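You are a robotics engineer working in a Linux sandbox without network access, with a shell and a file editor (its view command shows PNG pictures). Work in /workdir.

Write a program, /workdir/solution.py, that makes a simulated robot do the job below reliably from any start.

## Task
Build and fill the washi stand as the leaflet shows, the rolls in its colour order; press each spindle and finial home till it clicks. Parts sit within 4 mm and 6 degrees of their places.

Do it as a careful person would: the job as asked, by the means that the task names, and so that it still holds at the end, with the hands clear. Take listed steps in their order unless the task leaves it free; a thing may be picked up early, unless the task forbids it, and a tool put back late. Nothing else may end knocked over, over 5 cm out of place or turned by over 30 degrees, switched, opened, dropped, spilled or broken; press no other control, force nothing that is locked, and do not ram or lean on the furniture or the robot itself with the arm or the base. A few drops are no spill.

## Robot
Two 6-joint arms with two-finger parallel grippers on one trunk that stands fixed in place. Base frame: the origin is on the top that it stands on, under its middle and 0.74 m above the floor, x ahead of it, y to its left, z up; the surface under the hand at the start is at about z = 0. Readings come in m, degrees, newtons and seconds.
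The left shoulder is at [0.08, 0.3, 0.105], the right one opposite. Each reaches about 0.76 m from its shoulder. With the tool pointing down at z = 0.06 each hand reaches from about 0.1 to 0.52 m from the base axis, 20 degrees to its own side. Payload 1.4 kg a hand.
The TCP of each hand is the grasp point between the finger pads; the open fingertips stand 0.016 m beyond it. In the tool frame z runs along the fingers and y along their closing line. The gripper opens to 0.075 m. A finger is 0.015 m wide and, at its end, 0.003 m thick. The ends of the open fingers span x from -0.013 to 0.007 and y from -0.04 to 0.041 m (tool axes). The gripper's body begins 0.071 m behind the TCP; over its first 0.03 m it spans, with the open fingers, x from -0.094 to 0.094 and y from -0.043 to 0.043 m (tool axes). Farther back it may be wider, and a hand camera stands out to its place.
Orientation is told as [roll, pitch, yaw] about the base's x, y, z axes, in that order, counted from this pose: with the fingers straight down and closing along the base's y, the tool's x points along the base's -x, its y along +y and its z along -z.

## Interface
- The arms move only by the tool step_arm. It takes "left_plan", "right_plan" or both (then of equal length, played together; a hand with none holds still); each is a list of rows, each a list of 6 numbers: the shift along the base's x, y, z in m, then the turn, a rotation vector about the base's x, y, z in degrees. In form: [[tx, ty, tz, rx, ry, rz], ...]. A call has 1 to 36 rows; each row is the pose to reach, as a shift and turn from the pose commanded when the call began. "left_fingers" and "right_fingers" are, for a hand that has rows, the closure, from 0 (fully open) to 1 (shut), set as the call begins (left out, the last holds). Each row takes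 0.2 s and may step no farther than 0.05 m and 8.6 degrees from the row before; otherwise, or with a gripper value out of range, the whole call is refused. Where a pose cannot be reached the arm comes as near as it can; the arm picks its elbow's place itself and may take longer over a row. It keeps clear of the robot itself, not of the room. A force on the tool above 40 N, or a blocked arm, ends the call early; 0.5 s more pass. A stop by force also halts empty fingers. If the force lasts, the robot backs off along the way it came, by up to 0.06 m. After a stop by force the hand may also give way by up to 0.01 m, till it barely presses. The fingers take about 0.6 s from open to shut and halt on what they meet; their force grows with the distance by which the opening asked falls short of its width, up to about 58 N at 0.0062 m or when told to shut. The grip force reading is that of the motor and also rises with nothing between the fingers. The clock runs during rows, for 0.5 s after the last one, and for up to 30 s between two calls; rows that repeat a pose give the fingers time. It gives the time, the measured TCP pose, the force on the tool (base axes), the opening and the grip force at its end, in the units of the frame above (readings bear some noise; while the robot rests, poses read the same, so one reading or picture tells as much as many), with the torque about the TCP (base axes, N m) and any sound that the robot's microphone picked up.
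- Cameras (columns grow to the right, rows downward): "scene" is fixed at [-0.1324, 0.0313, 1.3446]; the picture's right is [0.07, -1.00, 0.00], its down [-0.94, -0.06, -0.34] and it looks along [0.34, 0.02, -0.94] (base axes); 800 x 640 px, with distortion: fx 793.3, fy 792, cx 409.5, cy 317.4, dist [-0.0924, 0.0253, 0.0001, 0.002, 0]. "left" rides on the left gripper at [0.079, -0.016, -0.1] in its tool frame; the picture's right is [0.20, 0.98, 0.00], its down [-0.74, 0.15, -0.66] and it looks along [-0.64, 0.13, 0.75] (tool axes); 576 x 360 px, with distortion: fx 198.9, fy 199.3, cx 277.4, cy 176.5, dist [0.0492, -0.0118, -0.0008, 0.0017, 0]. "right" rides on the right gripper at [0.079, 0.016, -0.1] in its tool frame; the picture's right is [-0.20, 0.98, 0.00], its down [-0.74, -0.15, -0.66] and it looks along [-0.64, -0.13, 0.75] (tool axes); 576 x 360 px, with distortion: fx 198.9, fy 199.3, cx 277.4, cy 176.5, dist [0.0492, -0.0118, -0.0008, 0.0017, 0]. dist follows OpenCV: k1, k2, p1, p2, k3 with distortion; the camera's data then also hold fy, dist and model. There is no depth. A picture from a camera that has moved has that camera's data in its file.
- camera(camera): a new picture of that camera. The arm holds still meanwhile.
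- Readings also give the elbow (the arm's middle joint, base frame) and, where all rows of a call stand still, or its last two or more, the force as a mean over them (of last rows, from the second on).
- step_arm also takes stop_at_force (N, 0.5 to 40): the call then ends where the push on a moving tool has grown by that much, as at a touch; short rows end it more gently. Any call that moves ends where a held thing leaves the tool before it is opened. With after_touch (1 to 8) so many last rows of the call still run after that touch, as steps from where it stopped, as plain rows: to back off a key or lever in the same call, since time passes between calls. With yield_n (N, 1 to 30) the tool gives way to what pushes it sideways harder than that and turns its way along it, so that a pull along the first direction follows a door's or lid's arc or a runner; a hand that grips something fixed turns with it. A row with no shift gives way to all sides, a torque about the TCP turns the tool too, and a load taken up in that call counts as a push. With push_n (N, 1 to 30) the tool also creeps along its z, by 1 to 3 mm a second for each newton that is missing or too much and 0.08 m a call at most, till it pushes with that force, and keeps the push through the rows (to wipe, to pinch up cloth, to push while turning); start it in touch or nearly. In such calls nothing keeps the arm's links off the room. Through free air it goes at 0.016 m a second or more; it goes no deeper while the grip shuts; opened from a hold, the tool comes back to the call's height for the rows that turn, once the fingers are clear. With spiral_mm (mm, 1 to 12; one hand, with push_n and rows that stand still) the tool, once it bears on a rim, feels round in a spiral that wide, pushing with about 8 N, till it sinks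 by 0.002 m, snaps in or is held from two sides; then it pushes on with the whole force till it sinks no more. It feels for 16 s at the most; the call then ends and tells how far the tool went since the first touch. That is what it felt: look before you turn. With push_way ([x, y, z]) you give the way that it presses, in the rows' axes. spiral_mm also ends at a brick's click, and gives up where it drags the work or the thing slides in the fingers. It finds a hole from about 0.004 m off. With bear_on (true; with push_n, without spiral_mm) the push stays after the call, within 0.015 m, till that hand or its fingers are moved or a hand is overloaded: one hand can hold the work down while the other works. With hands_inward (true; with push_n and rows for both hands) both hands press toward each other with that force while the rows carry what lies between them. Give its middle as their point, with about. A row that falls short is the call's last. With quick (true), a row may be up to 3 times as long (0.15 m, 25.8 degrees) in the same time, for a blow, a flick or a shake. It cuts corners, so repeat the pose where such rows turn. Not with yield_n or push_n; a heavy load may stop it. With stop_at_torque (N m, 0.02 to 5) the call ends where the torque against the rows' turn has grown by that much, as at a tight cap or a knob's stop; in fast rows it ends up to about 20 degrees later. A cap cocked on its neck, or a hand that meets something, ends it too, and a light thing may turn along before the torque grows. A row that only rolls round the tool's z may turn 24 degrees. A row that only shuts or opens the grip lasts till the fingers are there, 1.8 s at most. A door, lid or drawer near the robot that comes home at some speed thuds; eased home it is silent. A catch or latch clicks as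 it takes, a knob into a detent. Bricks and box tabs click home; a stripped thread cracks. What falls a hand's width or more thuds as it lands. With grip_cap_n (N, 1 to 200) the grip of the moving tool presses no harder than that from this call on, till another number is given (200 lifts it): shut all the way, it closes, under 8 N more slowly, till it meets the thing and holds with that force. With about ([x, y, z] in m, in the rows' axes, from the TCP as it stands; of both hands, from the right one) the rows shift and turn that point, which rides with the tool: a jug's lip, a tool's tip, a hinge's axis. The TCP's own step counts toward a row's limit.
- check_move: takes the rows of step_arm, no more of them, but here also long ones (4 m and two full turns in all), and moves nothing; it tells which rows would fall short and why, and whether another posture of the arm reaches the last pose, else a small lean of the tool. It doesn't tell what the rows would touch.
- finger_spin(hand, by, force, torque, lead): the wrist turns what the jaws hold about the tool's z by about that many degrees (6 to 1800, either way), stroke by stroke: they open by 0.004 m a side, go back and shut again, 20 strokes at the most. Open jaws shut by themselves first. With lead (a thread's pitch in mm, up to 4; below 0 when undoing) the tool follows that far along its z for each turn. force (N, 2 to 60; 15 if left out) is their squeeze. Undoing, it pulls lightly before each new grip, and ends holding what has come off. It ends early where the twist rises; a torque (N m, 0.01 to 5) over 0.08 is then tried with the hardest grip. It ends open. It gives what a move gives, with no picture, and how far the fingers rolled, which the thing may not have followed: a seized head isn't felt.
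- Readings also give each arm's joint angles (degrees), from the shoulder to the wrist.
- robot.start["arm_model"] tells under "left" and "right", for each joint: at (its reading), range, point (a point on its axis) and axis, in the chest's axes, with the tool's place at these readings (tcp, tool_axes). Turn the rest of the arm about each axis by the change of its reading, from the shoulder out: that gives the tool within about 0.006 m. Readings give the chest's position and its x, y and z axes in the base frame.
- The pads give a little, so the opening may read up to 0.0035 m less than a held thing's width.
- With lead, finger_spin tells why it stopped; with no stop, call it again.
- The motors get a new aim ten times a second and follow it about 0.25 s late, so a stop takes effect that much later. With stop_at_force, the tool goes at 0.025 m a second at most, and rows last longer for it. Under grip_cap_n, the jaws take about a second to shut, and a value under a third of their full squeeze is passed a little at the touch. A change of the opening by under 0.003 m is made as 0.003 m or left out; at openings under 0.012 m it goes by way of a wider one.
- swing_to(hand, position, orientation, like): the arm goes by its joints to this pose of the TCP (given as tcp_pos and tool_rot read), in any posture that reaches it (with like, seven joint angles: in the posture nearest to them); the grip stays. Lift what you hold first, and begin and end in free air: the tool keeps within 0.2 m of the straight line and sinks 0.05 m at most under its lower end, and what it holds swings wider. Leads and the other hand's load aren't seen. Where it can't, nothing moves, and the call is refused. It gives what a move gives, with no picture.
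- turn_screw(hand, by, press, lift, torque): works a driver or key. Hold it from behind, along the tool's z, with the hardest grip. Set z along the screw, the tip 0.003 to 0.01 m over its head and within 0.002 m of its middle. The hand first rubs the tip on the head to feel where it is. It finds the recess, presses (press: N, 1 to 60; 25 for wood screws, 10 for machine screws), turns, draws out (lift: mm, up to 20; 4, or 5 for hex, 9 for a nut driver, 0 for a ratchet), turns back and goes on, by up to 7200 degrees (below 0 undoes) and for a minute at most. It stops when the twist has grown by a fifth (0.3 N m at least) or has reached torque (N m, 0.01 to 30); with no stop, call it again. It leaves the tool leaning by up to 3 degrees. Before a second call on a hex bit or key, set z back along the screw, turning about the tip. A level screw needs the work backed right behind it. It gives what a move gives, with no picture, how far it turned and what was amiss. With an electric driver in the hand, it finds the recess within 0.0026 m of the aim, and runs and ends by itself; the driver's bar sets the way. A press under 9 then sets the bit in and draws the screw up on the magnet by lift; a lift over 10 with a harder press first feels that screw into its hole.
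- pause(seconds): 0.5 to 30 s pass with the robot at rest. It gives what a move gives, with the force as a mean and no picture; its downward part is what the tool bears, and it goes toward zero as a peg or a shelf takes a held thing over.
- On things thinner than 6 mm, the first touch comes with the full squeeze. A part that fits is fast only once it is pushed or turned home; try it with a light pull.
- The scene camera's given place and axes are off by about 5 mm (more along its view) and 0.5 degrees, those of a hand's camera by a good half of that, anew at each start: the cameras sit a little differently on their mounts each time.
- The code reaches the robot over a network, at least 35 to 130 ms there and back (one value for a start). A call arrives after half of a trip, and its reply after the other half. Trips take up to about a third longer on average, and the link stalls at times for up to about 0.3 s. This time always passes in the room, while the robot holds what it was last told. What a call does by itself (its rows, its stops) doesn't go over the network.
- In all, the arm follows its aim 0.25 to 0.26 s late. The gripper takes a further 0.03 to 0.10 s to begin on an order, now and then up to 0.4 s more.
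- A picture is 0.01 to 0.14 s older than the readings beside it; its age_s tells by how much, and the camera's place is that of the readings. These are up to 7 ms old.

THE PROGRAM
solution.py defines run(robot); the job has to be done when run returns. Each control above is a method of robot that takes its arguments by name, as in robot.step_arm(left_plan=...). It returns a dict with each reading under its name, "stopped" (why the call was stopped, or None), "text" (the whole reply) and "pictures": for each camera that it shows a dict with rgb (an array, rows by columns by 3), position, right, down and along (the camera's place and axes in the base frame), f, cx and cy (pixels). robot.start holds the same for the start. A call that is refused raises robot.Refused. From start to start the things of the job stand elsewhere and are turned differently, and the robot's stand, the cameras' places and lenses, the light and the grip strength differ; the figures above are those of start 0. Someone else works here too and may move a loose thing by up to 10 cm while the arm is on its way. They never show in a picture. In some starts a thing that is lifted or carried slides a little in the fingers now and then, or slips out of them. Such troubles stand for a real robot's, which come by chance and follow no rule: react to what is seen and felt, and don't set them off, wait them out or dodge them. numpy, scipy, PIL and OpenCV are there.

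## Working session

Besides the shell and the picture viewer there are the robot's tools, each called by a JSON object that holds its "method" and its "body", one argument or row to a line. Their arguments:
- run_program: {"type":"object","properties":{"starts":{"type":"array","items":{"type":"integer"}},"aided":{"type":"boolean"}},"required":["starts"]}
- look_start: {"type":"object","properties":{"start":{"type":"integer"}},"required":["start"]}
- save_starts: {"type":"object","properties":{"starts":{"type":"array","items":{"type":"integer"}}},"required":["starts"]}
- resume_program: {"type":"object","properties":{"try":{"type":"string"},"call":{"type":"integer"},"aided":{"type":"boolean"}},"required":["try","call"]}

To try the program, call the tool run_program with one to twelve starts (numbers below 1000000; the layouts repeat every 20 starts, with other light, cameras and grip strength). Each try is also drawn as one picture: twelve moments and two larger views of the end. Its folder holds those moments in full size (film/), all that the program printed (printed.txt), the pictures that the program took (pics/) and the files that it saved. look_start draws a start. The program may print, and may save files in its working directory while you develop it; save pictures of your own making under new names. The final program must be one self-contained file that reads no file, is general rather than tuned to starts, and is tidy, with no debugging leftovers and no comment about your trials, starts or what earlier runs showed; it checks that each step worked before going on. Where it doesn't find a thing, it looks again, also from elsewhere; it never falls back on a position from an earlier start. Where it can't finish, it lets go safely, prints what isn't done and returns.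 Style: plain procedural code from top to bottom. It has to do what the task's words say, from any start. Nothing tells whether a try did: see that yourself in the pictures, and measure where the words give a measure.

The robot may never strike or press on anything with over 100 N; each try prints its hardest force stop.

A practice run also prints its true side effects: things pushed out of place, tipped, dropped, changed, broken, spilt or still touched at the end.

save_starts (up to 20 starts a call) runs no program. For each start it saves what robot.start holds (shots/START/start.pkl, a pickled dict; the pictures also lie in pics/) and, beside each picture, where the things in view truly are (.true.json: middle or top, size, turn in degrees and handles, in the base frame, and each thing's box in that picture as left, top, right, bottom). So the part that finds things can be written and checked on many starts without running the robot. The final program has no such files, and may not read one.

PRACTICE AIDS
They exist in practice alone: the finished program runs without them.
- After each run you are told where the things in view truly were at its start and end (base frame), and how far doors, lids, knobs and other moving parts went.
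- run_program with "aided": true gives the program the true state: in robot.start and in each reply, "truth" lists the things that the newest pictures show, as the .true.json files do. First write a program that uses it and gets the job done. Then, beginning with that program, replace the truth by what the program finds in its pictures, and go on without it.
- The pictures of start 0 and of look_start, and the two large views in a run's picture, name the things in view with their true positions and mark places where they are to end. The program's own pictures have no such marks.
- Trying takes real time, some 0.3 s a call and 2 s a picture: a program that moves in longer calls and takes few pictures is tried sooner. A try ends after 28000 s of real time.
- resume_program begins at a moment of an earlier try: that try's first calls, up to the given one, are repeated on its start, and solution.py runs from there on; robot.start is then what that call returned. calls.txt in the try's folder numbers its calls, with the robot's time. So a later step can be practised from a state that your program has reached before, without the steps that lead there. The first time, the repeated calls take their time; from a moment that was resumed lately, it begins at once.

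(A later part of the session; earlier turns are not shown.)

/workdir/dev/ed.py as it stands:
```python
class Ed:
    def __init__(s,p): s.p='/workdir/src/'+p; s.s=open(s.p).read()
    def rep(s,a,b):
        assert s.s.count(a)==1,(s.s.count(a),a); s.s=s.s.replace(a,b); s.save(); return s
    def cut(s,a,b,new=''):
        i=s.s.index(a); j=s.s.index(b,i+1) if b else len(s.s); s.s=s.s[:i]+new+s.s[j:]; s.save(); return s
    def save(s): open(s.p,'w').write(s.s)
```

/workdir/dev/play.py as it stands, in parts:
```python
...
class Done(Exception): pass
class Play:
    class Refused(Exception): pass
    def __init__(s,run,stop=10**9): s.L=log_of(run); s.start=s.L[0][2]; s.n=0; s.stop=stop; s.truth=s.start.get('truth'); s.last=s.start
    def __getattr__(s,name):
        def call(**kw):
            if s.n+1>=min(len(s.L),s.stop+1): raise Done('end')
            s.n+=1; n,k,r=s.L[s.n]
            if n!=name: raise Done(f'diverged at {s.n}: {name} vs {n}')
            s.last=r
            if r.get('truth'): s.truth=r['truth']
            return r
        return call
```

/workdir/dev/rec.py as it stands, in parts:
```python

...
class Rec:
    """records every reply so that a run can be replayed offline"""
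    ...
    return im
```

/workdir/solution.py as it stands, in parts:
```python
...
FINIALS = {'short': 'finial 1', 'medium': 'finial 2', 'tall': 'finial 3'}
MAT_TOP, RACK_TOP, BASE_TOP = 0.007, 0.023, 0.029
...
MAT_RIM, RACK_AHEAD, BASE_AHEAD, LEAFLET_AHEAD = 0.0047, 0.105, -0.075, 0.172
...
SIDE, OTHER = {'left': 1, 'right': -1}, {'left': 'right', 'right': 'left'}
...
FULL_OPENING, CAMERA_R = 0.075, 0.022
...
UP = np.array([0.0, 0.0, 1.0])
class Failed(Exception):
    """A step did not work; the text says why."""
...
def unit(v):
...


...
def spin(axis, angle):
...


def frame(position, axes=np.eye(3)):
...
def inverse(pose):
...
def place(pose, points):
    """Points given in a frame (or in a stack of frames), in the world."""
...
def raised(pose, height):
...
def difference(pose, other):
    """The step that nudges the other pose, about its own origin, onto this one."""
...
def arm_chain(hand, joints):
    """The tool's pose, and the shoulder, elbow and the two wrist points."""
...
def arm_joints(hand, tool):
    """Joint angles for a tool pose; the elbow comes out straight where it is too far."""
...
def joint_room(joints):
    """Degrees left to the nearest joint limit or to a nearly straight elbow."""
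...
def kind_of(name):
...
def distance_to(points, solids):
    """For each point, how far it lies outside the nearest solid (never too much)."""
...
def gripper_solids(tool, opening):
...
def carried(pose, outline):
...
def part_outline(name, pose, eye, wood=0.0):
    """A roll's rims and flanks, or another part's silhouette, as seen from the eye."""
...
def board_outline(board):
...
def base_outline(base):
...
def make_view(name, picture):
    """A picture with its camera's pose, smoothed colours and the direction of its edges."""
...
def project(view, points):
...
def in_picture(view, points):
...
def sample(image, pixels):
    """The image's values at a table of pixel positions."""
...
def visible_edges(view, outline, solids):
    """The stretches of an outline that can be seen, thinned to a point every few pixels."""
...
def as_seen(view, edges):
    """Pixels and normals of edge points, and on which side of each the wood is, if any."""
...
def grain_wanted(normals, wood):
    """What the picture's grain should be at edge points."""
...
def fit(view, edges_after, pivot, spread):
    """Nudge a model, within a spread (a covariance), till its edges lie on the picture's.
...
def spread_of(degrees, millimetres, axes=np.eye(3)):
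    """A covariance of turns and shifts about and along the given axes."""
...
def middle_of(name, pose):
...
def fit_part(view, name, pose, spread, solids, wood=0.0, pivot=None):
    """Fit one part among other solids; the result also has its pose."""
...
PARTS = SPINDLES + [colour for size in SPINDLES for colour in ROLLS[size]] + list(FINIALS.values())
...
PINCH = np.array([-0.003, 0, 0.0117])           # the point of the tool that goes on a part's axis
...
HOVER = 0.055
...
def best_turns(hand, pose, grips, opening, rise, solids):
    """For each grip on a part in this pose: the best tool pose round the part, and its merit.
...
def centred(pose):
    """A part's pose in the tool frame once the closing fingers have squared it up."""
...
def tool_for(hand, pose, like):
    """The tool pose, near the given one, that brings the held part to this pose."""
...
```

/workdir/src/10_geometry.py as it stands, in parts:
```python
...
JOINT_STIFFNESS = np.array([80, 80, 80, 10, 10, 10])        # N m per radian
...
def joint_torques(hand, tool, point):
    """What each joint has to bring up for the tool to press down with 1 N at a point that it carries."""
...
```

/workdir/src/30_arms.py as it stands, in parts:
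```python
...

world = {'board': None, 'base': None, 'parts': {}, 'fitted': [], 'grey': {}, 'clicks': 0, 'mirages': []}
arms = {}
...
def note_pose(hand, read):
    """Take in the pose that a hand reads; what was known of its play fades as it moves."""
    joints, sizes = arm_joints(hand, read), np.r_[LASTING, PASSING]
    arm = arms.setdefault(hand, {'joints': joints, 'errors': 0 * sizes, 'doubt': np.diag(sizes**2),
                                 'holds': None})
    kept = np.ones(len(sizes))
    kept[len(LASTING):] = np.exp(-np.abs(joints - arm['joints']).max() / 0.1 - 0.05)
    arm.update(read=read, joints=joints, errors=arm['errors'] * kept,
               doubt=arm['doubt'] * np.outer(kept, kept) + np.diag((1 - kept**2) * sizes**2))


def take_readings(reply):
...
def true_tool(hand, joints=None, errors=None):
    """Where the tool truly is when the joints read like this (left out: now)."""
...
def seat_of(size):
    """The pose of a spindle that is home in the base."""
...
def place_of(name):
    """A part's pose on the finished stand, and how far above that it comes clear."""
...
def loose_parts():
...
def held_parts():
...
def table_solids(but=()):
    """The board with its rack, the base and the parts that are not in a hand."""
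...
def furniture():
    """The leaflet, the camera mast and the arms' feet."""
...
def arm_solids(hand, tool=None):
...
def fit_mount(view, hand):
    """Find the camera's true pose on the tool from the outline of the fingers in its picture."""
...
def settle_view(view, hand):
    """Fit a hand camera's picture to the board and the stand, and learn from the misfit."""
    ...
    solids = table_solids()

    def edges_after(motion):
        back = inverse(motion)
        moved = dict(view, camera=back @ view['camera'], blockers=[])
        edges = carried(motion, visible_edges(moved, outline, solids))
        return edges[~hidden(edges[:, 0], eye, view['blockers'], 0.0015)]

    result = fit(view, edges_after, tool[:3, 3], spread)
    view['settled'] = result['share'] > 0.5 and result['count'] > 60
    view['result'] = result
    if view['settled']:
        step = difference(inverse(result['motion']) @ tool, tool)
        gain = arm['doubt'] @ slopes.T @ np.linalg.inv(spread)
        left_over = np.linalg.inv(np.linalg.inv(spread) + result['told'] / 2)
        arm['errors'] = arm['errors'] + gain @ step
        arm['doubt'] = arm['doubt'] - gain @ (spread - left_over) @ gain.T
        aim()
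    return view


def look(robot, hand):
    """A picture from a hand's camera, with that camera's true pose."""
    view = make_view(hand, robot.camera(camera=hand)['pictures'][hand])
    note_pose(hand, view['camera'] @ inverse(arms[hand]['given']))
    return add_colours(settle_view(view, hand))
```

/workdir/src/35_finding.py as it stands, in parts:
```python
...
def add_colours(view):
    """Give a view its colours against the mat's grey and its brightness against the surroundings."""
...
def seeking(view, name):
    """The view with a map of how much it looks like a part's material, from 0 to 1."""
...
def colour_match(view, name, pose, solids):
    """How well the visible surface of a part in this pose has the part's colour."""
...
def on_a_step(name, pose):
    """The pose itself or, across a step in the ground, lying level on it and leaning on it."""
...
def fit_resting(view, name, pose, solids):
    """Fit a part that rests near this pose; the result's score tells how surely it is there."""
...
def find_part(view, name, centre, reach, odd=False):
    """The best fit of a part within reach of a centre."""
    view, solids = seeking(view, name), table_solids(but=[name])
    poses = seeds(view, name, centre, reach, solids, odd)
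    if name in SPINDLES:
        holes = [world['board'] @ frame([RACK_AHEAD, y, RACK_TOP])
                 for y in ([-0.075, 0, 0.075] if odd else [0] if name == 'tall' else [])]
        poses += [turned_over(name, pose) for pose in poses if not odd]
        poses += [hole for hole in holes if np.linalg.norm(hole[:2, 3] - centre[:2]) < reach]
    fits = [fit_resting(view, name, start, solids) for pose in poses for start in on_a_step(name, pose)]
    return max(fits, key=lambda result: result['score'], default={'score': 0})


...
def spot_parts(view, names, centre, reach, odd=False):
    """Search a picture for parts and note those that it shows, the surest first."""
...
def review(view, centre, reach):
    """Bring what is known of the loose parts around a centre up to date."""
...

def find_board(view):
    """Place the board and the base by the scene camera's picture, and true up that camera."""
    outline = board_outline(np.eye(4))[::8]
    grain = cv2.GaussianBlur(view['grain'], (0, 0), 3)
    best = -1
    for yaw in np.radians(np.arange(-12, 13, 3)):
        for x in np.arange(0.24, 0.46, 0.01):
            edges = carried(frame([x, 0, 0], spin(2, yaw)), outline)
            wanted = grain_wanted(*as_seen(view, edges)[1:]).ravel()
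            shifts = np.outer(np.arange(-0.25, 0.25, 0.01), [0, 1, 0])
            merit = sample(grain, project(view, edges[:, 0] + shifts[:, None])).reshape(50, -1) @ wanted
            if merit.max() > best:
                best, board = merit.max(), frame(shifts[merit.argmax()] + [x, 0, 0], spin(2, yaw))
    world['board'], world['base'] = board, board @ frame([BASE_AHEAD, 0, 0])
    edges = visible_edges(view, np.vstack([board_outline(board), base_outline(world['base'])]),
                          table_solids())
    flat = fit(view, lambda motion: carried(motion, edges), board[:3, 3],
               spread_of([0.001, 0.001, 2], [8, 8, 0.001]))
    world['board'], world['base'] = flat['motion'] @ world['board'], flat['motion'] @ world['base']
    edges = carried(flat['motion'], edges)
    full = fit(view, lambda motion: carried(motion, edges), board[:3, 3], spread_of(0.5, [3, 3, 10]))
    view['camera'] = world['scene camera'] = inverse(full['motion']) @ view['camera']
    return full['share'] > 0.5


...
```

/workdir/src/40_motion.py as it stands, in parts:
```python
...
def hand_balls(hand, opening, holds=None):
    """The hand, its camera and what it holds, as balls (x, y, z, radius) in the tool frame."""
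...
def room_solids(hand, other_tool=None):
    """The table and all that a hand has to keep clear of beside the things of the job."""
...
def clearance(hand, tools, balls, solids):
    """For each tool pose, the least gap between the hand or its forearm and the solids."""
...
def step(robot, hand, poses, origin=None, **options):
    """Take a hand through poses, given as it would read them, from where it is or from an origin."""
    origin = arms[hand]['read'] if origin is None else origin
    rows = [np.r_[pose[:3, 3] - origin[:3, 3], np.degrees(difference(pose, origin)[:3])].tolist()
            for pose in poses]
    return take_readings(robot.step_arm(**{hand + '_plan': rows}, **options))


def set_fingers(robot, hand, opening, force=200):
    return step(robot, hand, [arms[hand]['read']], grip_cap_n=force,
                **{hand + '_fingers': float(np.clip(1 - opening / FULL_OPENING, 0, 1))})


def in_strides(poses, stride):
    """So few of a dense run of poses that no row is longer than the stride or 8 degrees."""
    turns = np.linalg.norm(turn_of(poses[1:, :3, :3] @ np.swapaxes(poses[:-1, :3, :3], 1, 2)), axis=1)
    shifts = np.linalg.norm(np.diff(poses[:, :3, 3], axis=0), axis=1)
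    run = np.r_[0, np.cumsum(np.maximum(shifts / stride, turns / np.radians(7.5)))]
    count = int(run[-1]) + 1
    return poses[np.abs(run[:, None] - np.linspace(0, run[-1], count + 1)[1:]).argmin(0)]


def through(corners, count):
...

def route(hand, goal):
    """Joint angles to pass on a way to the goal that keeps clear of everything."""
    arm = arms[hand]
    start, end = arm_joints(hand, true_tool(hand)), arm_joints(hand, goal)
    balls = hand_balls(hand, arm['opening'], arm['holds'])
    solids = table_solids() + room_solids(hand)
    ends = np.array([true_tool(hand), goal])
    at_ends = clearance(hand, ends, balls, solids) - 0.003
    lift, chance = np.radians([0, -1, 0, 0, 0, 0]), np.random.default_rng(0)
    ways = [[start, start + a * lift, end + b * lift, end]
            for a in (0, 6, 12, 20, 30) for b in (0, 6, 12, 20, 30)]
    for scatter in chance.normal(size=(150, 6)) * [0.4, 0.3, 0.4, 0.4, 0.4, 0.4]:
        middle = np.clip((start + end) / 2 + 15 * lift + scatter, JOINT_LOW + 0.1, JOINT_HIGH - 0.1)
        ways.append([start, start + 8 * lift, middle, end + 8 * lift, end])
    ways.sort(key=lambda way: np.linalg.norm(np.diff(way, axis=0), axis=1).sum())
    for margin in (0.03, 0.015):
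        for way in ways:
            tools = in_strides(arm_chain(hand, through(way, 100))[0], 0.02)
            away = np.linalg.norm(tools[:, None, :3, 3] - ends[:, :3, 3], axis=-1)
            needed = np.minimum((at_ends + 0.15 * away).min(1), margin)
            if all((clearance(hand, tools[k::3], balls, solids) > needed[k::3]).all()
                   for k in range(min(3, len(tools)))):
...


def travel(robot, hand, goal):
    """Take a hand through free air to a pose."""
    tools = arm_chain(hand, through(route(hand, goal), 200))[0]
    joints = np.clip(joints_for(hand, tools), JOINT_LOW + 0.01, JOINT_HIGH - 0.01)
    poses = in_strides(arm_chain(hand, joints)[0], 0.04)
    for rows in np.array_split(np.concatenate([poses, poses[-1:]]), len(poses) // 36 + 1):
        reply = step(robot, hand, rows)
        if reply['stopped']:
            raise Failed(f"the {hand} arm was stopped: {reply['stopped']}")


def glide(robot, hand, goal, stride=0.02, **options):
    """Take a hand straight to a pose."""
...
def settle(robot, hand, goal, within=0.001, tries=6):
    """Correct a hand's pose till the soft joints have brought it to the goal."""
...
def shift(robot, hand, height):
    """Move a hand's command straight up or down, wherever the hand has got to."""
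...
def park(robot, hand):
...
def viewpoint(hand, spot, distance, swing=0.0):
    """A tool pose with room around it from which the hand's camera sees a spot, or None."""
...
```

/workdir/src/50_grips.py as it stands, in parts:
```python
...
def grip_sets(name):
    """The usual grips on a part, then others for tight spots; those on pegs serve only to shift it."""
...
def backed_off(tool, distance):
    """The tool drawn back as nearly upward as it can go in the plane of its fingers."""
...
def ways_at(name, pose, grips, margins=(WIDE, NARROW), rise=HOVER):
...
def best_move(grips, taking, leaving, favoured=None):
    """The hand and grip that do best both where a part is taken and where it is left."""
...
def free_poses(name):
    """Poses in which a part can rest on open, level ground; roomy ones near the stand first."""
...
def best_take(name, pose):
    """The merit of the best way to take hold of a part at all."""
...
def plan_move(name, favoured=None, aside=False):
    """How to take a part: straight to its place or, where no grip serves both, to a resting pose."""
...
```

```bash
cd /workdir && cat > /tmp/e.py <<'EOF'
exec(open('/workdir/dev/ed.py').read())
e=Ed('30_arms.py')
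e.rep("""                                 'holds': None})""","""                                 'holds': None, 'trued': False})""")
e.cut("    result = fit(view, edges_after, tool[:3, 3], spread)","def look(",'''    result = fit(view, edges_after, tool[:3, 3], spread)
    if result['share'] < 0.55 and result['count'] > 150:
        wider = fit(view, edges_after, tool[:3, 3], 6 * spread)
        if wider['share'] > result['share'] + 0.15:
            result, spread, arm['doubt'] = wider, 6 * spread, 6 * arm['doubt']
    view['settled'] = result['share'] > 0.45 and result['count'] > 60
    if view['settled']:
        step = difference(inverse(result['motion']) @ tool, tool)
        gain = arm['doubt'] @ slopes.T @ np.linalg.inv(spread)
        left_over = np.linalg.inv(np.linalg.inv(spread) + result['told'] / 2)
        arm['errors'] = arm['errors'] + gain @ step
        arm['doubt'] = arm['doubt'] - gain @ (spread - left_over) @ gain.T
        aim()
    return view


''')
e.cut("def look(",None,"")
e=Ed('35_finding.py')
e.rep('''    fits = [fit_resting(view, name, start, solids) for pose in poses for start in on_a_step(name, pose)]
''','''    if view['name'] == 'scene':
        poses = [pose for pose in poses if not any(
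            other == name and np.linalg.norm(middle_of(name, pose) - spot) < 0.02 for other, spot in world['mirages'])]
    fits = [fit_resting(view, name, start, solids) for pose in poses for start in on_a_step(name, pose)]
''')
e.cut("def find_board(view):",None,'''def sweep(view, outline, around, reach, degrees, grid):
    """The level pose, of a grid of them around one, in which an outline lies best on the picture."""
    outline = outline[::len(outline) // 150 + 1]
    grain = cv2.GaussianBlur(view['grain'], (0, 0), 3)
    offsets = np.arange(-reach, reach, grid)
    best, found = -1e9, around
    for yaw in np.radians(np.arange(-degrees, degrees + 1, 3)):
        for ahead in offsets:
            pose = frame([ahead, 0, 0]) @ around @ frame(0 * UP, spin(2, yaw))
            edges = carried(pose, outline)
            points = edges[:, 0] + np.outer(offsets, [0, 1, 0])[:, None]
            seen = sample(grain, project(view, points)) * in_picture(view, points)[..., None]
            merit = seen.reshape(len(offsets), -1) @ grain_wanted(*as_seen(view, edges)[1:]).ravel()
            if merit.max() > best:
                best, found = merit.max(), frame([0, offsets[merit.argmax()], 0]) @ pose
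    return found


def fit_level(view, edges, pivot, degrees, millimetres):
    """Fit edges that can only slide and turn on the table."""
    return fit(view, lambda motion: carried(motion, edges), pivot,
               spread_of([0.001, 0.001, degrees], [millimetres, millimetres, 0.001]))


def find_board(view):
    """Place the board and the base by the scene camera's picture, and true up that camera."""
    board = sweep(view, board_outline(np.eye(4)), frame([0.35, 0, 0]), 0.25, 12, 0.01)
    world['board'], world['base'] = board, board @ frame([BASE_AHEAD, 0, 0])
    edges = visible_edges(view, np.vstack([board_outline(board), base_outline(world['base'])]),
                          table_solids())
    motion = fit_level(view, edges, board[:3, 3], 2, 8)['motion']
    world['board'], world['base'] = motion @ world['board'], motion @ world['base']
    edges = carried(motion, edges)
    full = fit(view, lambda motion: carried(motion, edges), board[:3, 3], spread_of(0.5, [3, 3, 10]))
    view['camera'] = world['scene camera'] = inverse(full['motion']) @ view['camera']
    return full['share'] > 0.5


def stand_outline(eye):
    """The edges of the base and of the spindles that are home in it."""
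    return np.vstack([base_outline(world['base'])] + [part_outline(size, world['parts'][size], eye)
                                                      for size in SPINDLES if size in world['fitted']])


def fit_stand(view, degrees, millimetres):
    edges = visible_edges(view, stand_outline(view['camera'][:3, 3]), table_solids())
    return fit_level(view, edges, world['base'][:3, 3], degrees, millimetres)


def move_stand(motion):
    world['base'] = motion @ world['base']
    for name in world['fitted']:
        world['parts'][name] = motion @ world['parts'][name]


def follow_stand(view):
    """If the stand is not where it was, find where the picture shows it; tell whether it had moved."""
    here = fit_stand(view, 0.5, 1.5)
    if here['count'] < 80 or here['merit'] > 0.35:
        return False
    motion = sweep(view, base_outline(np.eye(4)), world['base'], 0.12, 45, 0.005) @ inverse(world['base'])
    move_stand(motion)
    there = fit_stand(view, 2, 4)
    moved = there['count'] > 80 and there['merit'] > max(here['merit'] + 0.2, 0.45)
    move_stand(there['motion'] if moved else inverse(motion))
    return moved


def look(robot, hand):
    """A picture from a hand's camera, with that camera's true pose."""
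    view = make_view(hand, robot.camera(camera=hand)['pictures'][hand])
    note_pose(hand, view['camera'] @ inverse(arms[hand]['given']))
    settle_view(view, hand)
    if arms[hand]['trued'] and follow_stand(view):
        settle_view(view, hand)
    return add_colours(view)


def scene_view(picture):
    view = make_view('scene', picture)
    view['blockers'] = arm_solids('left') + arm_solids('right')
    if 'scene camera' in world:
        view['camera'] = world['scene camera']
        follow_stand(view)
    elif not find_board(view):
        del world['scene camera']
        raise Failed('the board is not seen')
    view['blockers'] += furniture()
    return add_colours(view)


''')
e=Ed('40_motion.py')
e.rep('''    return take_readings(robot.step_arm(**{hand + '_plan': rows}, **options))
''','''    reply = take_readings(robot.step_arm(**{hand + '_plan': rows}, **options))
    if arms[hand]['holds'] and arms[hand]['opening'] < arms[hand]['gripped'] - 0.005:
        lose(hand)
    return reply


def lose(hand):
    """Note that a part has left the fingers, and where."""
    name, held = arms[hand]['holds']
    arms[hand]['holds'] = None
    world['parts'].pop(name, None)
    world['last seen'][name] = middle_of(name, true_tool(hand) @ held)
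    raise Failed('it slipped from the fingers')
''')
e.rep('''    """Take a hand through free air to a pose."""
''','''    """Take a hand through free air to a pose, first straight up if it is among things."""
    lifts = raised(true_tool(hand), np.arange(0, 0.13, 0.01))
    gaps = clearance(hand, lifts, hand_balls(hand, arms[hand]['opening'], arms[hand]['holds']),
                     table_solids() + room_solids(hand))
    clear = (np.minimum(gaps, 0.01) - (joint_room(arm_joints(hand, lifts)) < 0)).argmax()
    if clear:
        glide(robot, hand, lifts[clear])
''')
e.rep('''        if reply['stopped']:
            raise''','''        if reply['stopped']:
            step(robot, hand, [arms[hand]['read']] * 3)
            raise''')
e=Ed('30_arms.py')
e.rep("'mirages': []}","'mirages': [], 'last seen': {}}")
EOF
python3 /tmp/e.py; cat > src/60_handling.py <<'EOF'
# ---------------------------------------------------------------- looking for parts

def ready(robot, hand):
    """Get the other arm out of the way and, the first time, learn this arm's errors at the base."""
    park(robot, OTHER[hand])
    settled = 3 * arms[hand]['trued']
    for distance, swing in [(0.18, 0), (0.12, 0.7), (0.12, -0.7), (0.15, 0.3), (0.15, -0.3), (0.22, 0)]:
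        tool = viewpoint(hand, seat_of('medium')[:3, 3], distance, swing) if settled < 3 else None
        if tool is not None:
            travel(robot, hand, tool)
            settled += look(robot, hand)['settled']
    if settled < 2:
        raise Failed(f'the {hand} camera does not make out the board')
    arms[hand]['trued'] = True


def look_at(robot, spot, distance, swing=0.0):
    """A view of a spot from the nearer hand that can get one, or None."""
    for hand in sorted(SIDE, key=lambda hand: -SIDE[hand] * spot[1]):
        tool = viewpoint(hand, spot, distance, swing)
        if tool is not None:
            ready(robot, hand)
            travel(robot, hand, tool)
            return look(robot, hand)
    return None


def missing_parts():
    return [name for name in loose_parts() if name not in world['parts']]


def search(robot, wanted):
    """Look for parts where they were last, from the scene camera, then all over with the hands."""
    middle = world['board'][:3, 3]
    lasts = [world['last seen'].pop(name) * [1, 1, 0] for name in wanted if name in world['last seen']]
    spots = [np.array([x, y, 0]) for y in middle[1] + np.array([0.36, 0.12, -0.12, -0.36])
             for x in (0.12, middle[0] - 0.03, middle[0] + 0.16)]
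    for spot, swing in ([(spot, 0) for spot in lasts] + [(None, 0)]
                        + [(spot, swing) for swing in (0, 0.8, -0.8) for spot in spots]):
        if all(name in world['parts'] for name in wanted):
            return
        if spot is None:
            for hand in SIDE:
                park(robot, hand)
            view, spot, reach = scene_view(robot.camera(camera='scene')['pictures']['scene']), middle, 0.7
        else:
            view, reach = look_at(robot, spot, 0.17, swing), 0.2
        for odd in (False, True) if view else ():
            spot_parts(view, [name for name in missing_parts() if name in world['handled'] or not odd],
                       spot, reach, odd)
    if not all(name in world['parts'] for name in wanted):
        raise Failed('it is nowhere to be seen')


def check_on(view, name):
    """Review the surroundings of a part; if it is not there, remember that."""
    before = middle_of(name, world['parts'][name])
    review(view, before, 0.15)
    if kind_of(name) == 'finial':
        twins = [twin for twin in FINIALS.values() if twin in loose_parts() and twin in world['parts']]
        twin = min(twins, key=lambda twin: np.linalg.norm(middle_of(twin, world['parts'][twin]) - before), default=name)
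        poses = {new: world['parts'].pop(old) for new, old in {name: twin, twin: name}.items() if old in world['parts']}
        world['parts'].update(poses)
    if name not in world['parts']:
        world['mirages'].append((name, before))


# ---------------------------------------------------------------- taking and leaving

def close_on(robot, hand, name, tool, width):
    """From just above a part, go down round it and grip it."""
    settle(robot, hand, backed_off(tool, 0.018), 0.0015)
    glide(robot, hand, tool)
    if true_tool(hand)[2, 3] > tool[2, 3] + 0.006:
        shift(robot, hand, 0.04)
        raise Failed('something is under the fingers')
    settle(robot, hand, tool, 0.0012, 3)
    set_fingers(robot, hand, 0, 18 if kind_of(name) == 'roll' else 200)
    world['handled'].add(name)
    if not -0.0045 < arms[hand]['opening'] - width < 0.003:
        set_fingers(robot, hand, width + WIDE)
        raise Failed('the fingers did not close on it')
    arms[hand].update(holds=(name, centred(inverse(true_tool(hand)) @ world['parts'][name])),
                      gripped=arms[hand]['opening'])


def take(robot, name, aside=False):
    """Pick up a part; give the hand, and the pose to leave it in if it cannot go straight to its place."""
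    hand, seen = world['hand'], False
    for _ in range(8):
        search(robot, [name])
        move = plan_move(name, hand, aside)
        if move['merit'] < 0.3 and not seen or move['merit'] < 0:
            if seen:
                raise Failed('no grip on it is within reach')
            view = look_at(robot, middle_of(name, world['parts'][name]), 0.1)
            if view is None:
                raise Failed('it lies out of reach')
        else:
            hand = world['hand'] = move['hand']
            away = difference(backed_off(move['tool'], HOVER), true_tool(hand))
            near = seen and np.linalg.norm(away[3:]) < 0.035
            ready(robot, hand)
            travel(robot, hand, backed_off(move['tool'], 0.03 if near else HOVER), move['opening'])
            view = look(robot, hand)
            if near:
                found = fit_resting(seeking(view, name), name, world['parts'][name], table_solids(but=[name]))
                if found['score'] > 3 and np.linalg.norm(found['step'][3:]) < 0.006:
                    world['parts'][name] = found['pose']
                    close_on(robot, hand, name, found['motion'] @ move['tool'], move['width'])
                    glide(robot, hand, raised(true_tool(hand), HOVER))
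                    return hand, move['rest']
        check_on(view, name)
        seen = name in world['parts']
    raise Failed('it could not be made out from close by')


def measure_hold(view, hand):
    """Measure how the part sits between the fingers; tell how far it had shifted, or None if unseen."""
    name, held = arms[hand]['holds']
    view = seeking(dict(view, blockers=gripper_solids(view['tool'], arms[hand]['opening'])), name)
    best = None
    for degrees, millimetres in [(2.5, 1.2), (12, 5)]:
        spread = spread_of([0.6, degrees, 0.6], [millimetres, 0.5, millimetres], view['tool'][:3, :3])
        result = fit_part(view, name, view['tool'] @ held, spread, table_solids(), 0, place(view['tool'], PINCH))
        if best is None or result['merit'] > best['merit'] + 0.08:
            best = result
    if best['share'] < 0.4:
        return None
    arms[hand]['holds'] = name, inverse(view['tool']) @ best['pose']
    return np.linalg.norm(best['step'] * [0.03, 0.03, 0.03, 1, 1, 1])


def leaving_tool(hand, pose, rise):
    """The best tool pose that brings the part, as it is held now, to this pose, or None."""
    name, held = arms[hand]['holds']
    for higher in (0, 0.002, 0.005):
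        grips = {'poses': inverse(held)[None], 'width': arms[hand]['gripped']}
        ways = best_turns(hand, name, raised(pose, higher), grips, (NARROW,), rise)
        if ways['merit'][0] > 0:
            return ways['tools'][0]
    return None


def let_go(robot, hand, pose, rise):
    name = arms[hand]['holds'][0]
    arms[hand]['holds'], world['parts'][name] = None, pose
    set_fingers(robot, hand, arms[hand]['gripped'] + NARROW + 0.002)
    glide(robot, hand, backed_off(true_tool(hand), rise))


def put_down(robot, hand, wanted=None):
    """Lay the held part on open ground, in the wanted pose if that can be done."""
    name = arms[hand]['holds'][0]
    for pose in ([] if wanted is None else [wanted]) + free_poses(name):
        tool = leaving_tool(hand, pose, HOVER)
        if tool is None:
            continue
        travel(robot, hand, raised(tool, 0.04))
        view = look(robot, hand)
        measure_hold(view, hand)
        review(view, pose[:3, 3], 0.12)
        if distance_to(middle_of(name, pose), table_solids()[1:]) < 0.04:
            continue
        tool = tool_for(hand, pose, tool)
        settle(robot, hand, raised(tool, 0.008), 0.002)
        glide(robot, hand, tool)
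        return let_go(robot, hand, pose, HOVER)
    raise Failed('there is no place to lay it down')


# ---------------------------------------------------------------- putting on

def aim(robot, hand, height, tool):
    """Look at the stand and at the held part, and bring the part to a height over its place."""
    name = arms[hand]['holds'][0]
    for _ in range(4):
        before = world['base']
        view = look(robot, hand)
        stand, shifted = fit_stand(view, 0.3, 1), measure_hold(view, hand)
        if shifted is None or stand['merit'] < 0.25:
            raise Failed('it or the stand is not seen clearly')
        move_stand(stand['motion'])
        seat, rise = place_of(name)
        if shifted < 0.003 and np.abs(world['base'] - before).max() < 0.01:
            tool = tool_for(hand, raised(seat, height), tool)
            settle(robot, hand, tool, 0.001 if kind_of(name) == 'roll' else 0.0006)
            return tool
        tool = bring_over(robot, hand)
    raise Failed('it keeps shifting')


def bring_over(robot, hand):
    seat, rise = place_of(arms[hand]['holds'][0])
    tool = leaving_tool(hand, seat, rise + 0.015)
    if tool is None:
        raise Failed('it sits too badly in the fingers')
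    tool = tool_for(hand, raised(seat, rise + 0.015), tool)
    travel(robot, hand, tool)
    return tool


def height_over_place(hand):
    name, held = arms[hand]['holds']
    return (true_tool(hand) @ held)[2, 3] - place_of(name)[0][2, 3]


def lower(robot, hand, height, tool, aside=np.zeros(3)):
    """Lower the held part to a height over its place; if it catches, ease off and say so."""
    seat = place_of(arms[hand]['holds'][0])[0]
    glide(robot, hand, tool_for(hand, frame(aside) @ raised(seat, height), tool), 0.006)
    short = height_over_place(hand) - height
    if short > 0.004:
        shift(robot, hand, short + 0.003)
    return short <= 0.004


def thread_roll(robot, hand):
    """Slide the held roll down its spindle and leave it there."""
    name = arms[hand]['holds'][0]
    tool, rise = bring_over(robot, hand), place_of(name)[1]
    for _ in range(3):
        tool = aim(robot, hand, rise, tool)
        seat = place_of(name)[0]
        tips = place(tool_for(hand, seat, tool), hand_balls(hand, arms[hand]['opening'])[:, :3])[:, 2].min()
        end = 0.001 + max(BASE_TOP + 0.001 - tips, 0)
        heights = np.r_[np.arange(rise - 0.02, end + 0.008, -0.02), end]
        if all(lower(robot, hand, height, tool) for height in heights):
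            return let_go(robot, hand, seat, rise + 0.02)
        glide(robot, hand, tool_for(hand, raised(seat, rise + 0.005), tool))
    raise Failed('it catches on the spindle')


def start_in(robot, hand):
    """Set the held spindle into its hole, or the held finial onto its stud, with light touches."""
    name = arms[hand]['holds'][0]
    tool, rise = bring_over(robot, hand), place_of(name)[1]
    tool = aim(robot, hand, rise + 0.006, tool)
    across = unit(tool[:3, 1] * [1, 1, 0])
    for ahead, sideways in [(0, 0), (0, 0), (1, 0), (-1, 0), (0, 1), (0, -1), (2, 0), (-2, 0)]:
        aside = 0.0014 * (ahead * np.cross(across, UP) + sideways * across)
        tool = aim(robot, hand, rise + 0.003, tool)
        settle(robot, hand, frame(aside) @ tool, 0.0006, 3)
        if lower(robot, hand, rise - 0.008, tool, aside) and lower(robot, hand, 0.002, tool):
            return
        settle(robot, hand, tool, 0.002)
    raise Failed('it does not go in')


def wrist_lever(hand, tool, point):
    return np.abs(joint_torques(hand, tool, point)[..., 3:]).max(-1)


def grip_to_press(robot, name):
    """Take a part that sits loose in its place with the grip that loads a wrist least."""
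    seat, grips = place_of(name)[0], grip_sets(name)[0]
    ways = ways_at(name, seat, grips)
    levers = {hand: wrist_lever(hand, ways[hand]['tools'], seat[:3, 3]) for hand in SIDE}
    move = max((best_move(dict(grips, against=8 * levers[hand]), ways, {one: ways[hand] for one in SIDE})
                for hand in SIDE), key=lambda move: move['merit'])
    return move


def press(robot, hand):
    """Press the held part straight down, harder and harder, till it clicks; then ease off."""
    name, held = arms[hand]['holds']
    start, joints = arms[hand]['read'], arms[hand]['joints']
    give = joint_torques(hand, start, (start @ held)[:3, 3]) / JOINT_STIFFNESS
    sunk, origin = frame(-UP * np.clip(height_over_place(hand), 0, 0.005)), start
    clicks, force = world['clicks'], 0
    while world['clicks'] == clicks and force < 36:
        force += 6
        poses = sunk @ arm_chain(hand, joints + np.outer([force - 3, force, force], give))[0]
        if step(robot, hand, poses, origin)['stopped']:
            return world['clicks'] > clicks
        origin = poses[-1]
    step(robot, hand, sunk @ arm_chain(hand, joints + np.outer([*range(force - 6, -1, -6), 0], give))[0], origin)
    return world['clicks'] > clicks


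EOF
python3 - <<'EOF'
exec(open('/workdir/dev/ed.py').read())
e=Ed('60_handling.py')
e.cut("def grip_to_press(","def press(",'''def grip_to_press(robot, name):
    """Take hold of a part that sits loose in its place, in the way that loads a wrist least."""
    seat, grips, moves = place_of(name)[0], grip_sets(name)[0], []
    for hand, ways in ways_at(name, seat, grips).items():
        worth = np.minimum(ways['merit'], 0.7) - 8 * wrist_lever(hand, ways['tools'], seat[:3, 3])
        k = np.where(ways['merit'] > 0, worth, -9).argmax()
        if ways['merit'][k] > 0:
            moves.append((worth[k] + 0.15 * (hand == world['hand']), hand, ways['tools'][k], ways['opening'][k]))
    if not moves:
        raise Failed('no grip on it is within reach')
    _, hand, tool, opening = max(moves, key=lambda move: move[0])
    ready(robot, hand)
    travel(robot, hand, raised(tool, 0.045), opening)
    view = look(robot, hand)
    move_stand(fit_stand(view, 0.3, 1)['motion'])
    if not is_in_place(view, name):
        raise Failed('it has not stayed in its place')
    tool = place_of(name)[0] @ inverse(seat) @ tool
    close_on(robot, hand, name, raised(tool, 0.002), grips['width'])
    return hand


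''')
e.rep('''# ---------------------------------------------------------------- taking and leaving
''','''def is_in_place(view, name):
    """Whether the picture shows a part, by its outline and its colour, within 4 mm of its place."""
    view, solids = seeking(view, name), table_solids(but=[name])
    found = fit_part(view, name, place_of(name)[0], spread_of([1.5, 1.5, 0.1], 1.2), solids)
    return (found['merit'] > 0.3 and np.linalg.norm(found['step'][3:]) < 0.004
            and colour_match(view, name, found['pose'], solids) > 0.25)


# ---------------------------------------------------------------- taking and leaving
''')
e=Ed('40_motion.py')
e.rep("def travel(robot, hand, goal):","def travel(robot, hand, goal, opening=None):")
e.rep('''    tools = arm_chain(hand, through(route(hand, goal), 200))[0]
''','''    fingers = {} if opening is None else {hand + '_fingers': closure(opening)}
    tools = arm_chain(hand, through(route(hand, goal, opening or arms[hand]['opening']), 200))[0]
''')
e.rep("reply = step(robot, hand, rows)\n","reply = step(robot, hand, rows, **fingers)\n")
e.rep("def route(hand, goal):","def route(hand, goal, opening):")
e.rep("balls = hand_balls(hand, arm['opening'], arm['holds'])","balls = hand_balls(hand, max(opening, arm['opening']), arm['holds'])")
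e.cut("def set_fingers(","def in_strides(",'''def closure(opening):
    return float(np.clip(1 - opening / FULL_OPENING, 0, 1))


def set_fingers(robot, hand, opening, force=200):
    return step(robot, hand, [arms[hand]['read']], grip_cap_n=force, **{hand + '_fingers': closure(opening)})


''')
e=Ed('30_arms.py')
e.rep("'last seen': {}}","'last seen': {},\n         'handled': set(), 'hand': None}")
EOF
cat > src/70_run.py <<'EOF'
# ---------------------------------------------------------------- the job

def fit_peg(robot, hand):
    """Put the held spindle or finial in its place and press it home."""
    name, clicks = arms[hand]['holds'][0], world['clicks']
    start_in(robot, hand)
    for again in range(3):
        lever = wrist_lever(hand, true_tool(hand), place_of(name)[0][:3, 3])
        if world['clicks'] == clicks and (again or lever > 0.075):
            let_go(robot, hand, raised(place_of(name)[0], 0.002), 0.04)
            hand = grip_to_press(robot, name)
        if world['clicks'] > clicks or press(robot, hand):
            let_go(robot, hand, place_of(name)[0], 0.045)
            return hand
    raise Failed('it does not click')


def make_room(robot, name):
    """If a part can hardly be gripped, deal first with the neighbour that is most in the way."""
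    pose = world['parts'][name]
    now = best_take(name, pose)
    gains = {}
    for other in loose_parts() if now < 0.25 else []:
        if other != name and other in world['parts'] and np.linalg.norm(world['parts'][other][:3, 3] - pose[:3, 3]) < 0.16:
            there = world['parts'].pop(other)
            gains[other] = best_take(name, pose) - max(now, 0)
            world['parts'][other] = there
    other = max(gains, key=gains.get, default=None)
    if other is None or gains[other] < 0.2:
        return
    if name in SPINDLES and other == 'tall':
        add_part(robot, other)
    else:
        put_down(robot, *take(robot, other, aside=True))


def add_part(robot, name):
    """Get one part to its place, trying again when something goes wrong."""
    for attempt in range(8):
        try:
            search(robot, [name])
            if attempt or name in SPINDLES[:2]:
                make_room(robot, name)
            hand, rest = take(robot, name)
            if rest is not None:
                put_down(robot, hand, rest)
                continue
            if kind_of(name) == 'roll':
                thread_roll(robot, hand)
            else:
                hand = fit_peg(robot, hand)
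            if not is_in_place(look(robot, hand), name):
                print(name, 'NOT SEEN IN PLACE')
            world['fitted'].append(name)
            return
        except Failed as why:
            print(f'{name}: {why}')
            free_hands(robot)
    raise Failed(f'{name} could not be put in its place')


def free_hands(robot):
    for hand in SIDE:
        try:
            if arms[hand]['holds']:
                put_down(robot, hand)
        except Failed as why:
            print(f'{hand} hand: {why}')


def run(robot):
    take_readings(robot.start)
    for hand in SIDE:
        fit_mount(make_view(hand, robot.start['pictures'][hand]), hand)
    try:
        spot_parts(scene_view(robot.start['pictures']['scene']), PARTS, np.array([0.35, 0, 0]), 0.9)
        search(robot, PARTS)
        for name in PARTS:
            if name not in world['fitted']:
                add_part(robot, name)
        print('The stand is built and filled.')
    except Failed as why:
        print(f'Stopped: {why}. Not done:', ', '.join(loose_parts() + held_parts()))
    for hand in SIDE:
        park(robot, hand)
EOF
cat > dev/trace.py <<'EOF'

def _trace():
    import functools, builtins
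    G=globals(); S={'robot':None}
    def P(*a): builtins.print(f"[{S['robot'].n if S['robot'] else 0}]",*a,flush=True)
    G['print']=P; G['_S']=S
    def wrap(name,after):
        f=G[name]
        def g(*a,**k):
            S.setdefault('in',[]).append(name); t=time.process_time()
            try: r=f(*a,**k)
            finally: S['in'].pop(); S.setdefault('cpu',{}); S['cpu'][name]=S['cpu'].get(name,0)+time.process_time()-t
            after(r,*a,**k); return r
        G[name]=g
    mm=lambda v:(np.asarray(v)*1000).round(1)
    def fit_(r,view,*a):
        S['fit']=r; S.setdefault('fits',[]).append(r)
    wrap('fit',fit_)
    def sv(r,view,h): S['sv']=f"{S['fit']['count']}/{S['fit']['share']:.2f} {np.degrees(np.linalg.norm(S['fit']['step'][:3])):.1f}d {np.linalg.norm(S['fit']['step'][3:])*1000:.1f}mm"
    wrap('settle_view',sv)
    def fs(r,view,*a): S['st']=f"{r['count']}/{r['merit']:.2f}"
    wrap('fit_stand',fs)
    wrap('look',lambda v,robot,h:P('   look',h[0],S['sv'],'stand',S.get('st'),'' if v['settled'] else 'UNSETTLED'))
    wrap('follow_stand',lambda r,v:r and P('STAND MOVED',mm(world['base'][:2,3])))
    def pm(m,name,*a,**k):
        P(' plan',name,f"{m['merit']:.2f}",*([m['hand'],'at',mm(middle_of(name,world['parts'][name])),'ax',world['parts'][name][:3,2].round(2).tolist(),f"lean {np.degrees(np.arctan2(*(-world['parts'][name][:3,2]@m['tool'][:3,[0,2]]))):.0f} w{m['width']*1000:.0f} o{m['opening']*1000:.0f}",'RELAY' if m['rest'] is not None else ''] if 'hand' in m else []))
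    wrap('plan_move',pm)
    def fr(r,view,name,*a):
        if not any(x in S['in'] for x in ('spot_parts',)): P(f"   refit {r['score']:.0f} m{r['merit']:.2f} c{r['colour']:.2f}",mm(r['step'][3:]))
    wrap('fit_resting',fr)
    wrap('spot_parts',lambda r,v,names,c,reach,odd=False:names and P('   spot',v['name'],'odd' if odd else '',r if len(r)<9 else len(r),'missing',missing_parts()))
    def mh(r,view,h):
        a,b=S['fits'][-2:]; H=arms[h]['holds'][1]; P(f"   hold {a['count']} m{a['merit']:.2f}/{b['merit']:.2f} s{a['share']:.2f} shift",None if r is None else round(r*1000,1))
    wrap('measure_hold',mh)
    def lo(r,robot,h,height,tool,aside=np.zeros(3)):
        name,H=arms[h]['holds']; T=true_tool(h)@H
        if kind_of(name)!='roll' or not r or height<0.008: P('  lower',f'{height*1000:.0f}','OK' if r else 'CAUGHT','off',mm(T[:3,3]-place_of(name)[0][:3,3]),'aside',mm(aside[:2]),'F',arms[h]['force'])
    wrap('lower',lo)
    wrap('press',lambda r,robot,h:P('  press',r,f"lever {wrist_lever(h,true_tool(h),place_of(arms[h]['holds'][0])[0][:3,3]):.3f} h {height_over_place(h)*1000:.1f} F",S.get('F'),'after',arms[h]['force']))
    def st(r,robot,h,*a,**k):
        if 'press' in S['in'] and (r.get('heard') or arms[h]['force'][2]>28): S['F']=arms[h]['force']
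        if r.get('heard') or r['stopped']: P('  HEARD' if r.get('heard') else '  STOP',r.get('heard'),r['stopped'],S['in'])
    wrap('step',st)
    def ip(r,view,name): P(f"   in place {name} {bool(r)} {S['fit']['count']} m{S['fit']['merit']:.2f}",mm(S['fit']['step'][3:]),f"c{S.get('cm',0):.2f}")
    wrap('colour_match',lambda r,*a:S.update(cm=r))
    wrap('is_in_place',ip)
    wrap('close_on',lambda r,robot,h,name,tool,w:P('  gripped',name,arms[h]['opening'],'off',mm(difference(tool,true_tool(h))[3:])))
    wrap('route',lambda *a:None); wrap('best_take',lambda r,n,p:None)
    wrap('add_part',lambda r,robot,name:P('DONE',name,'t',robot.last.get('t','')))
    run0=G['run']
    def run(robot):
        S['robot']=robot=robot if hasattr(type(robot),'replays') else Rec(robot)
        try: run0(robot)
        finally: P('cpu',{k:round(v) for k,v in S['cpu'].items() if v>3},round(time.process_time()))
    G['run']=run
_trace()
EOF
sed -i 's/^class Play:/class Play:\n    replays=True/' dev/play.py
cat > dev/build.sh <<'EOF'
cd /workdir; cat src/*.py dev/rec.py dev/trace.py $@ > solution.py; python3 -m pyflakes solution.py 2>/dev/null | head; python3 -c "import runpy; runpy.run_path('solution.py')"
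EOF
bash dev/build.sh
```

```text
(no output)
```

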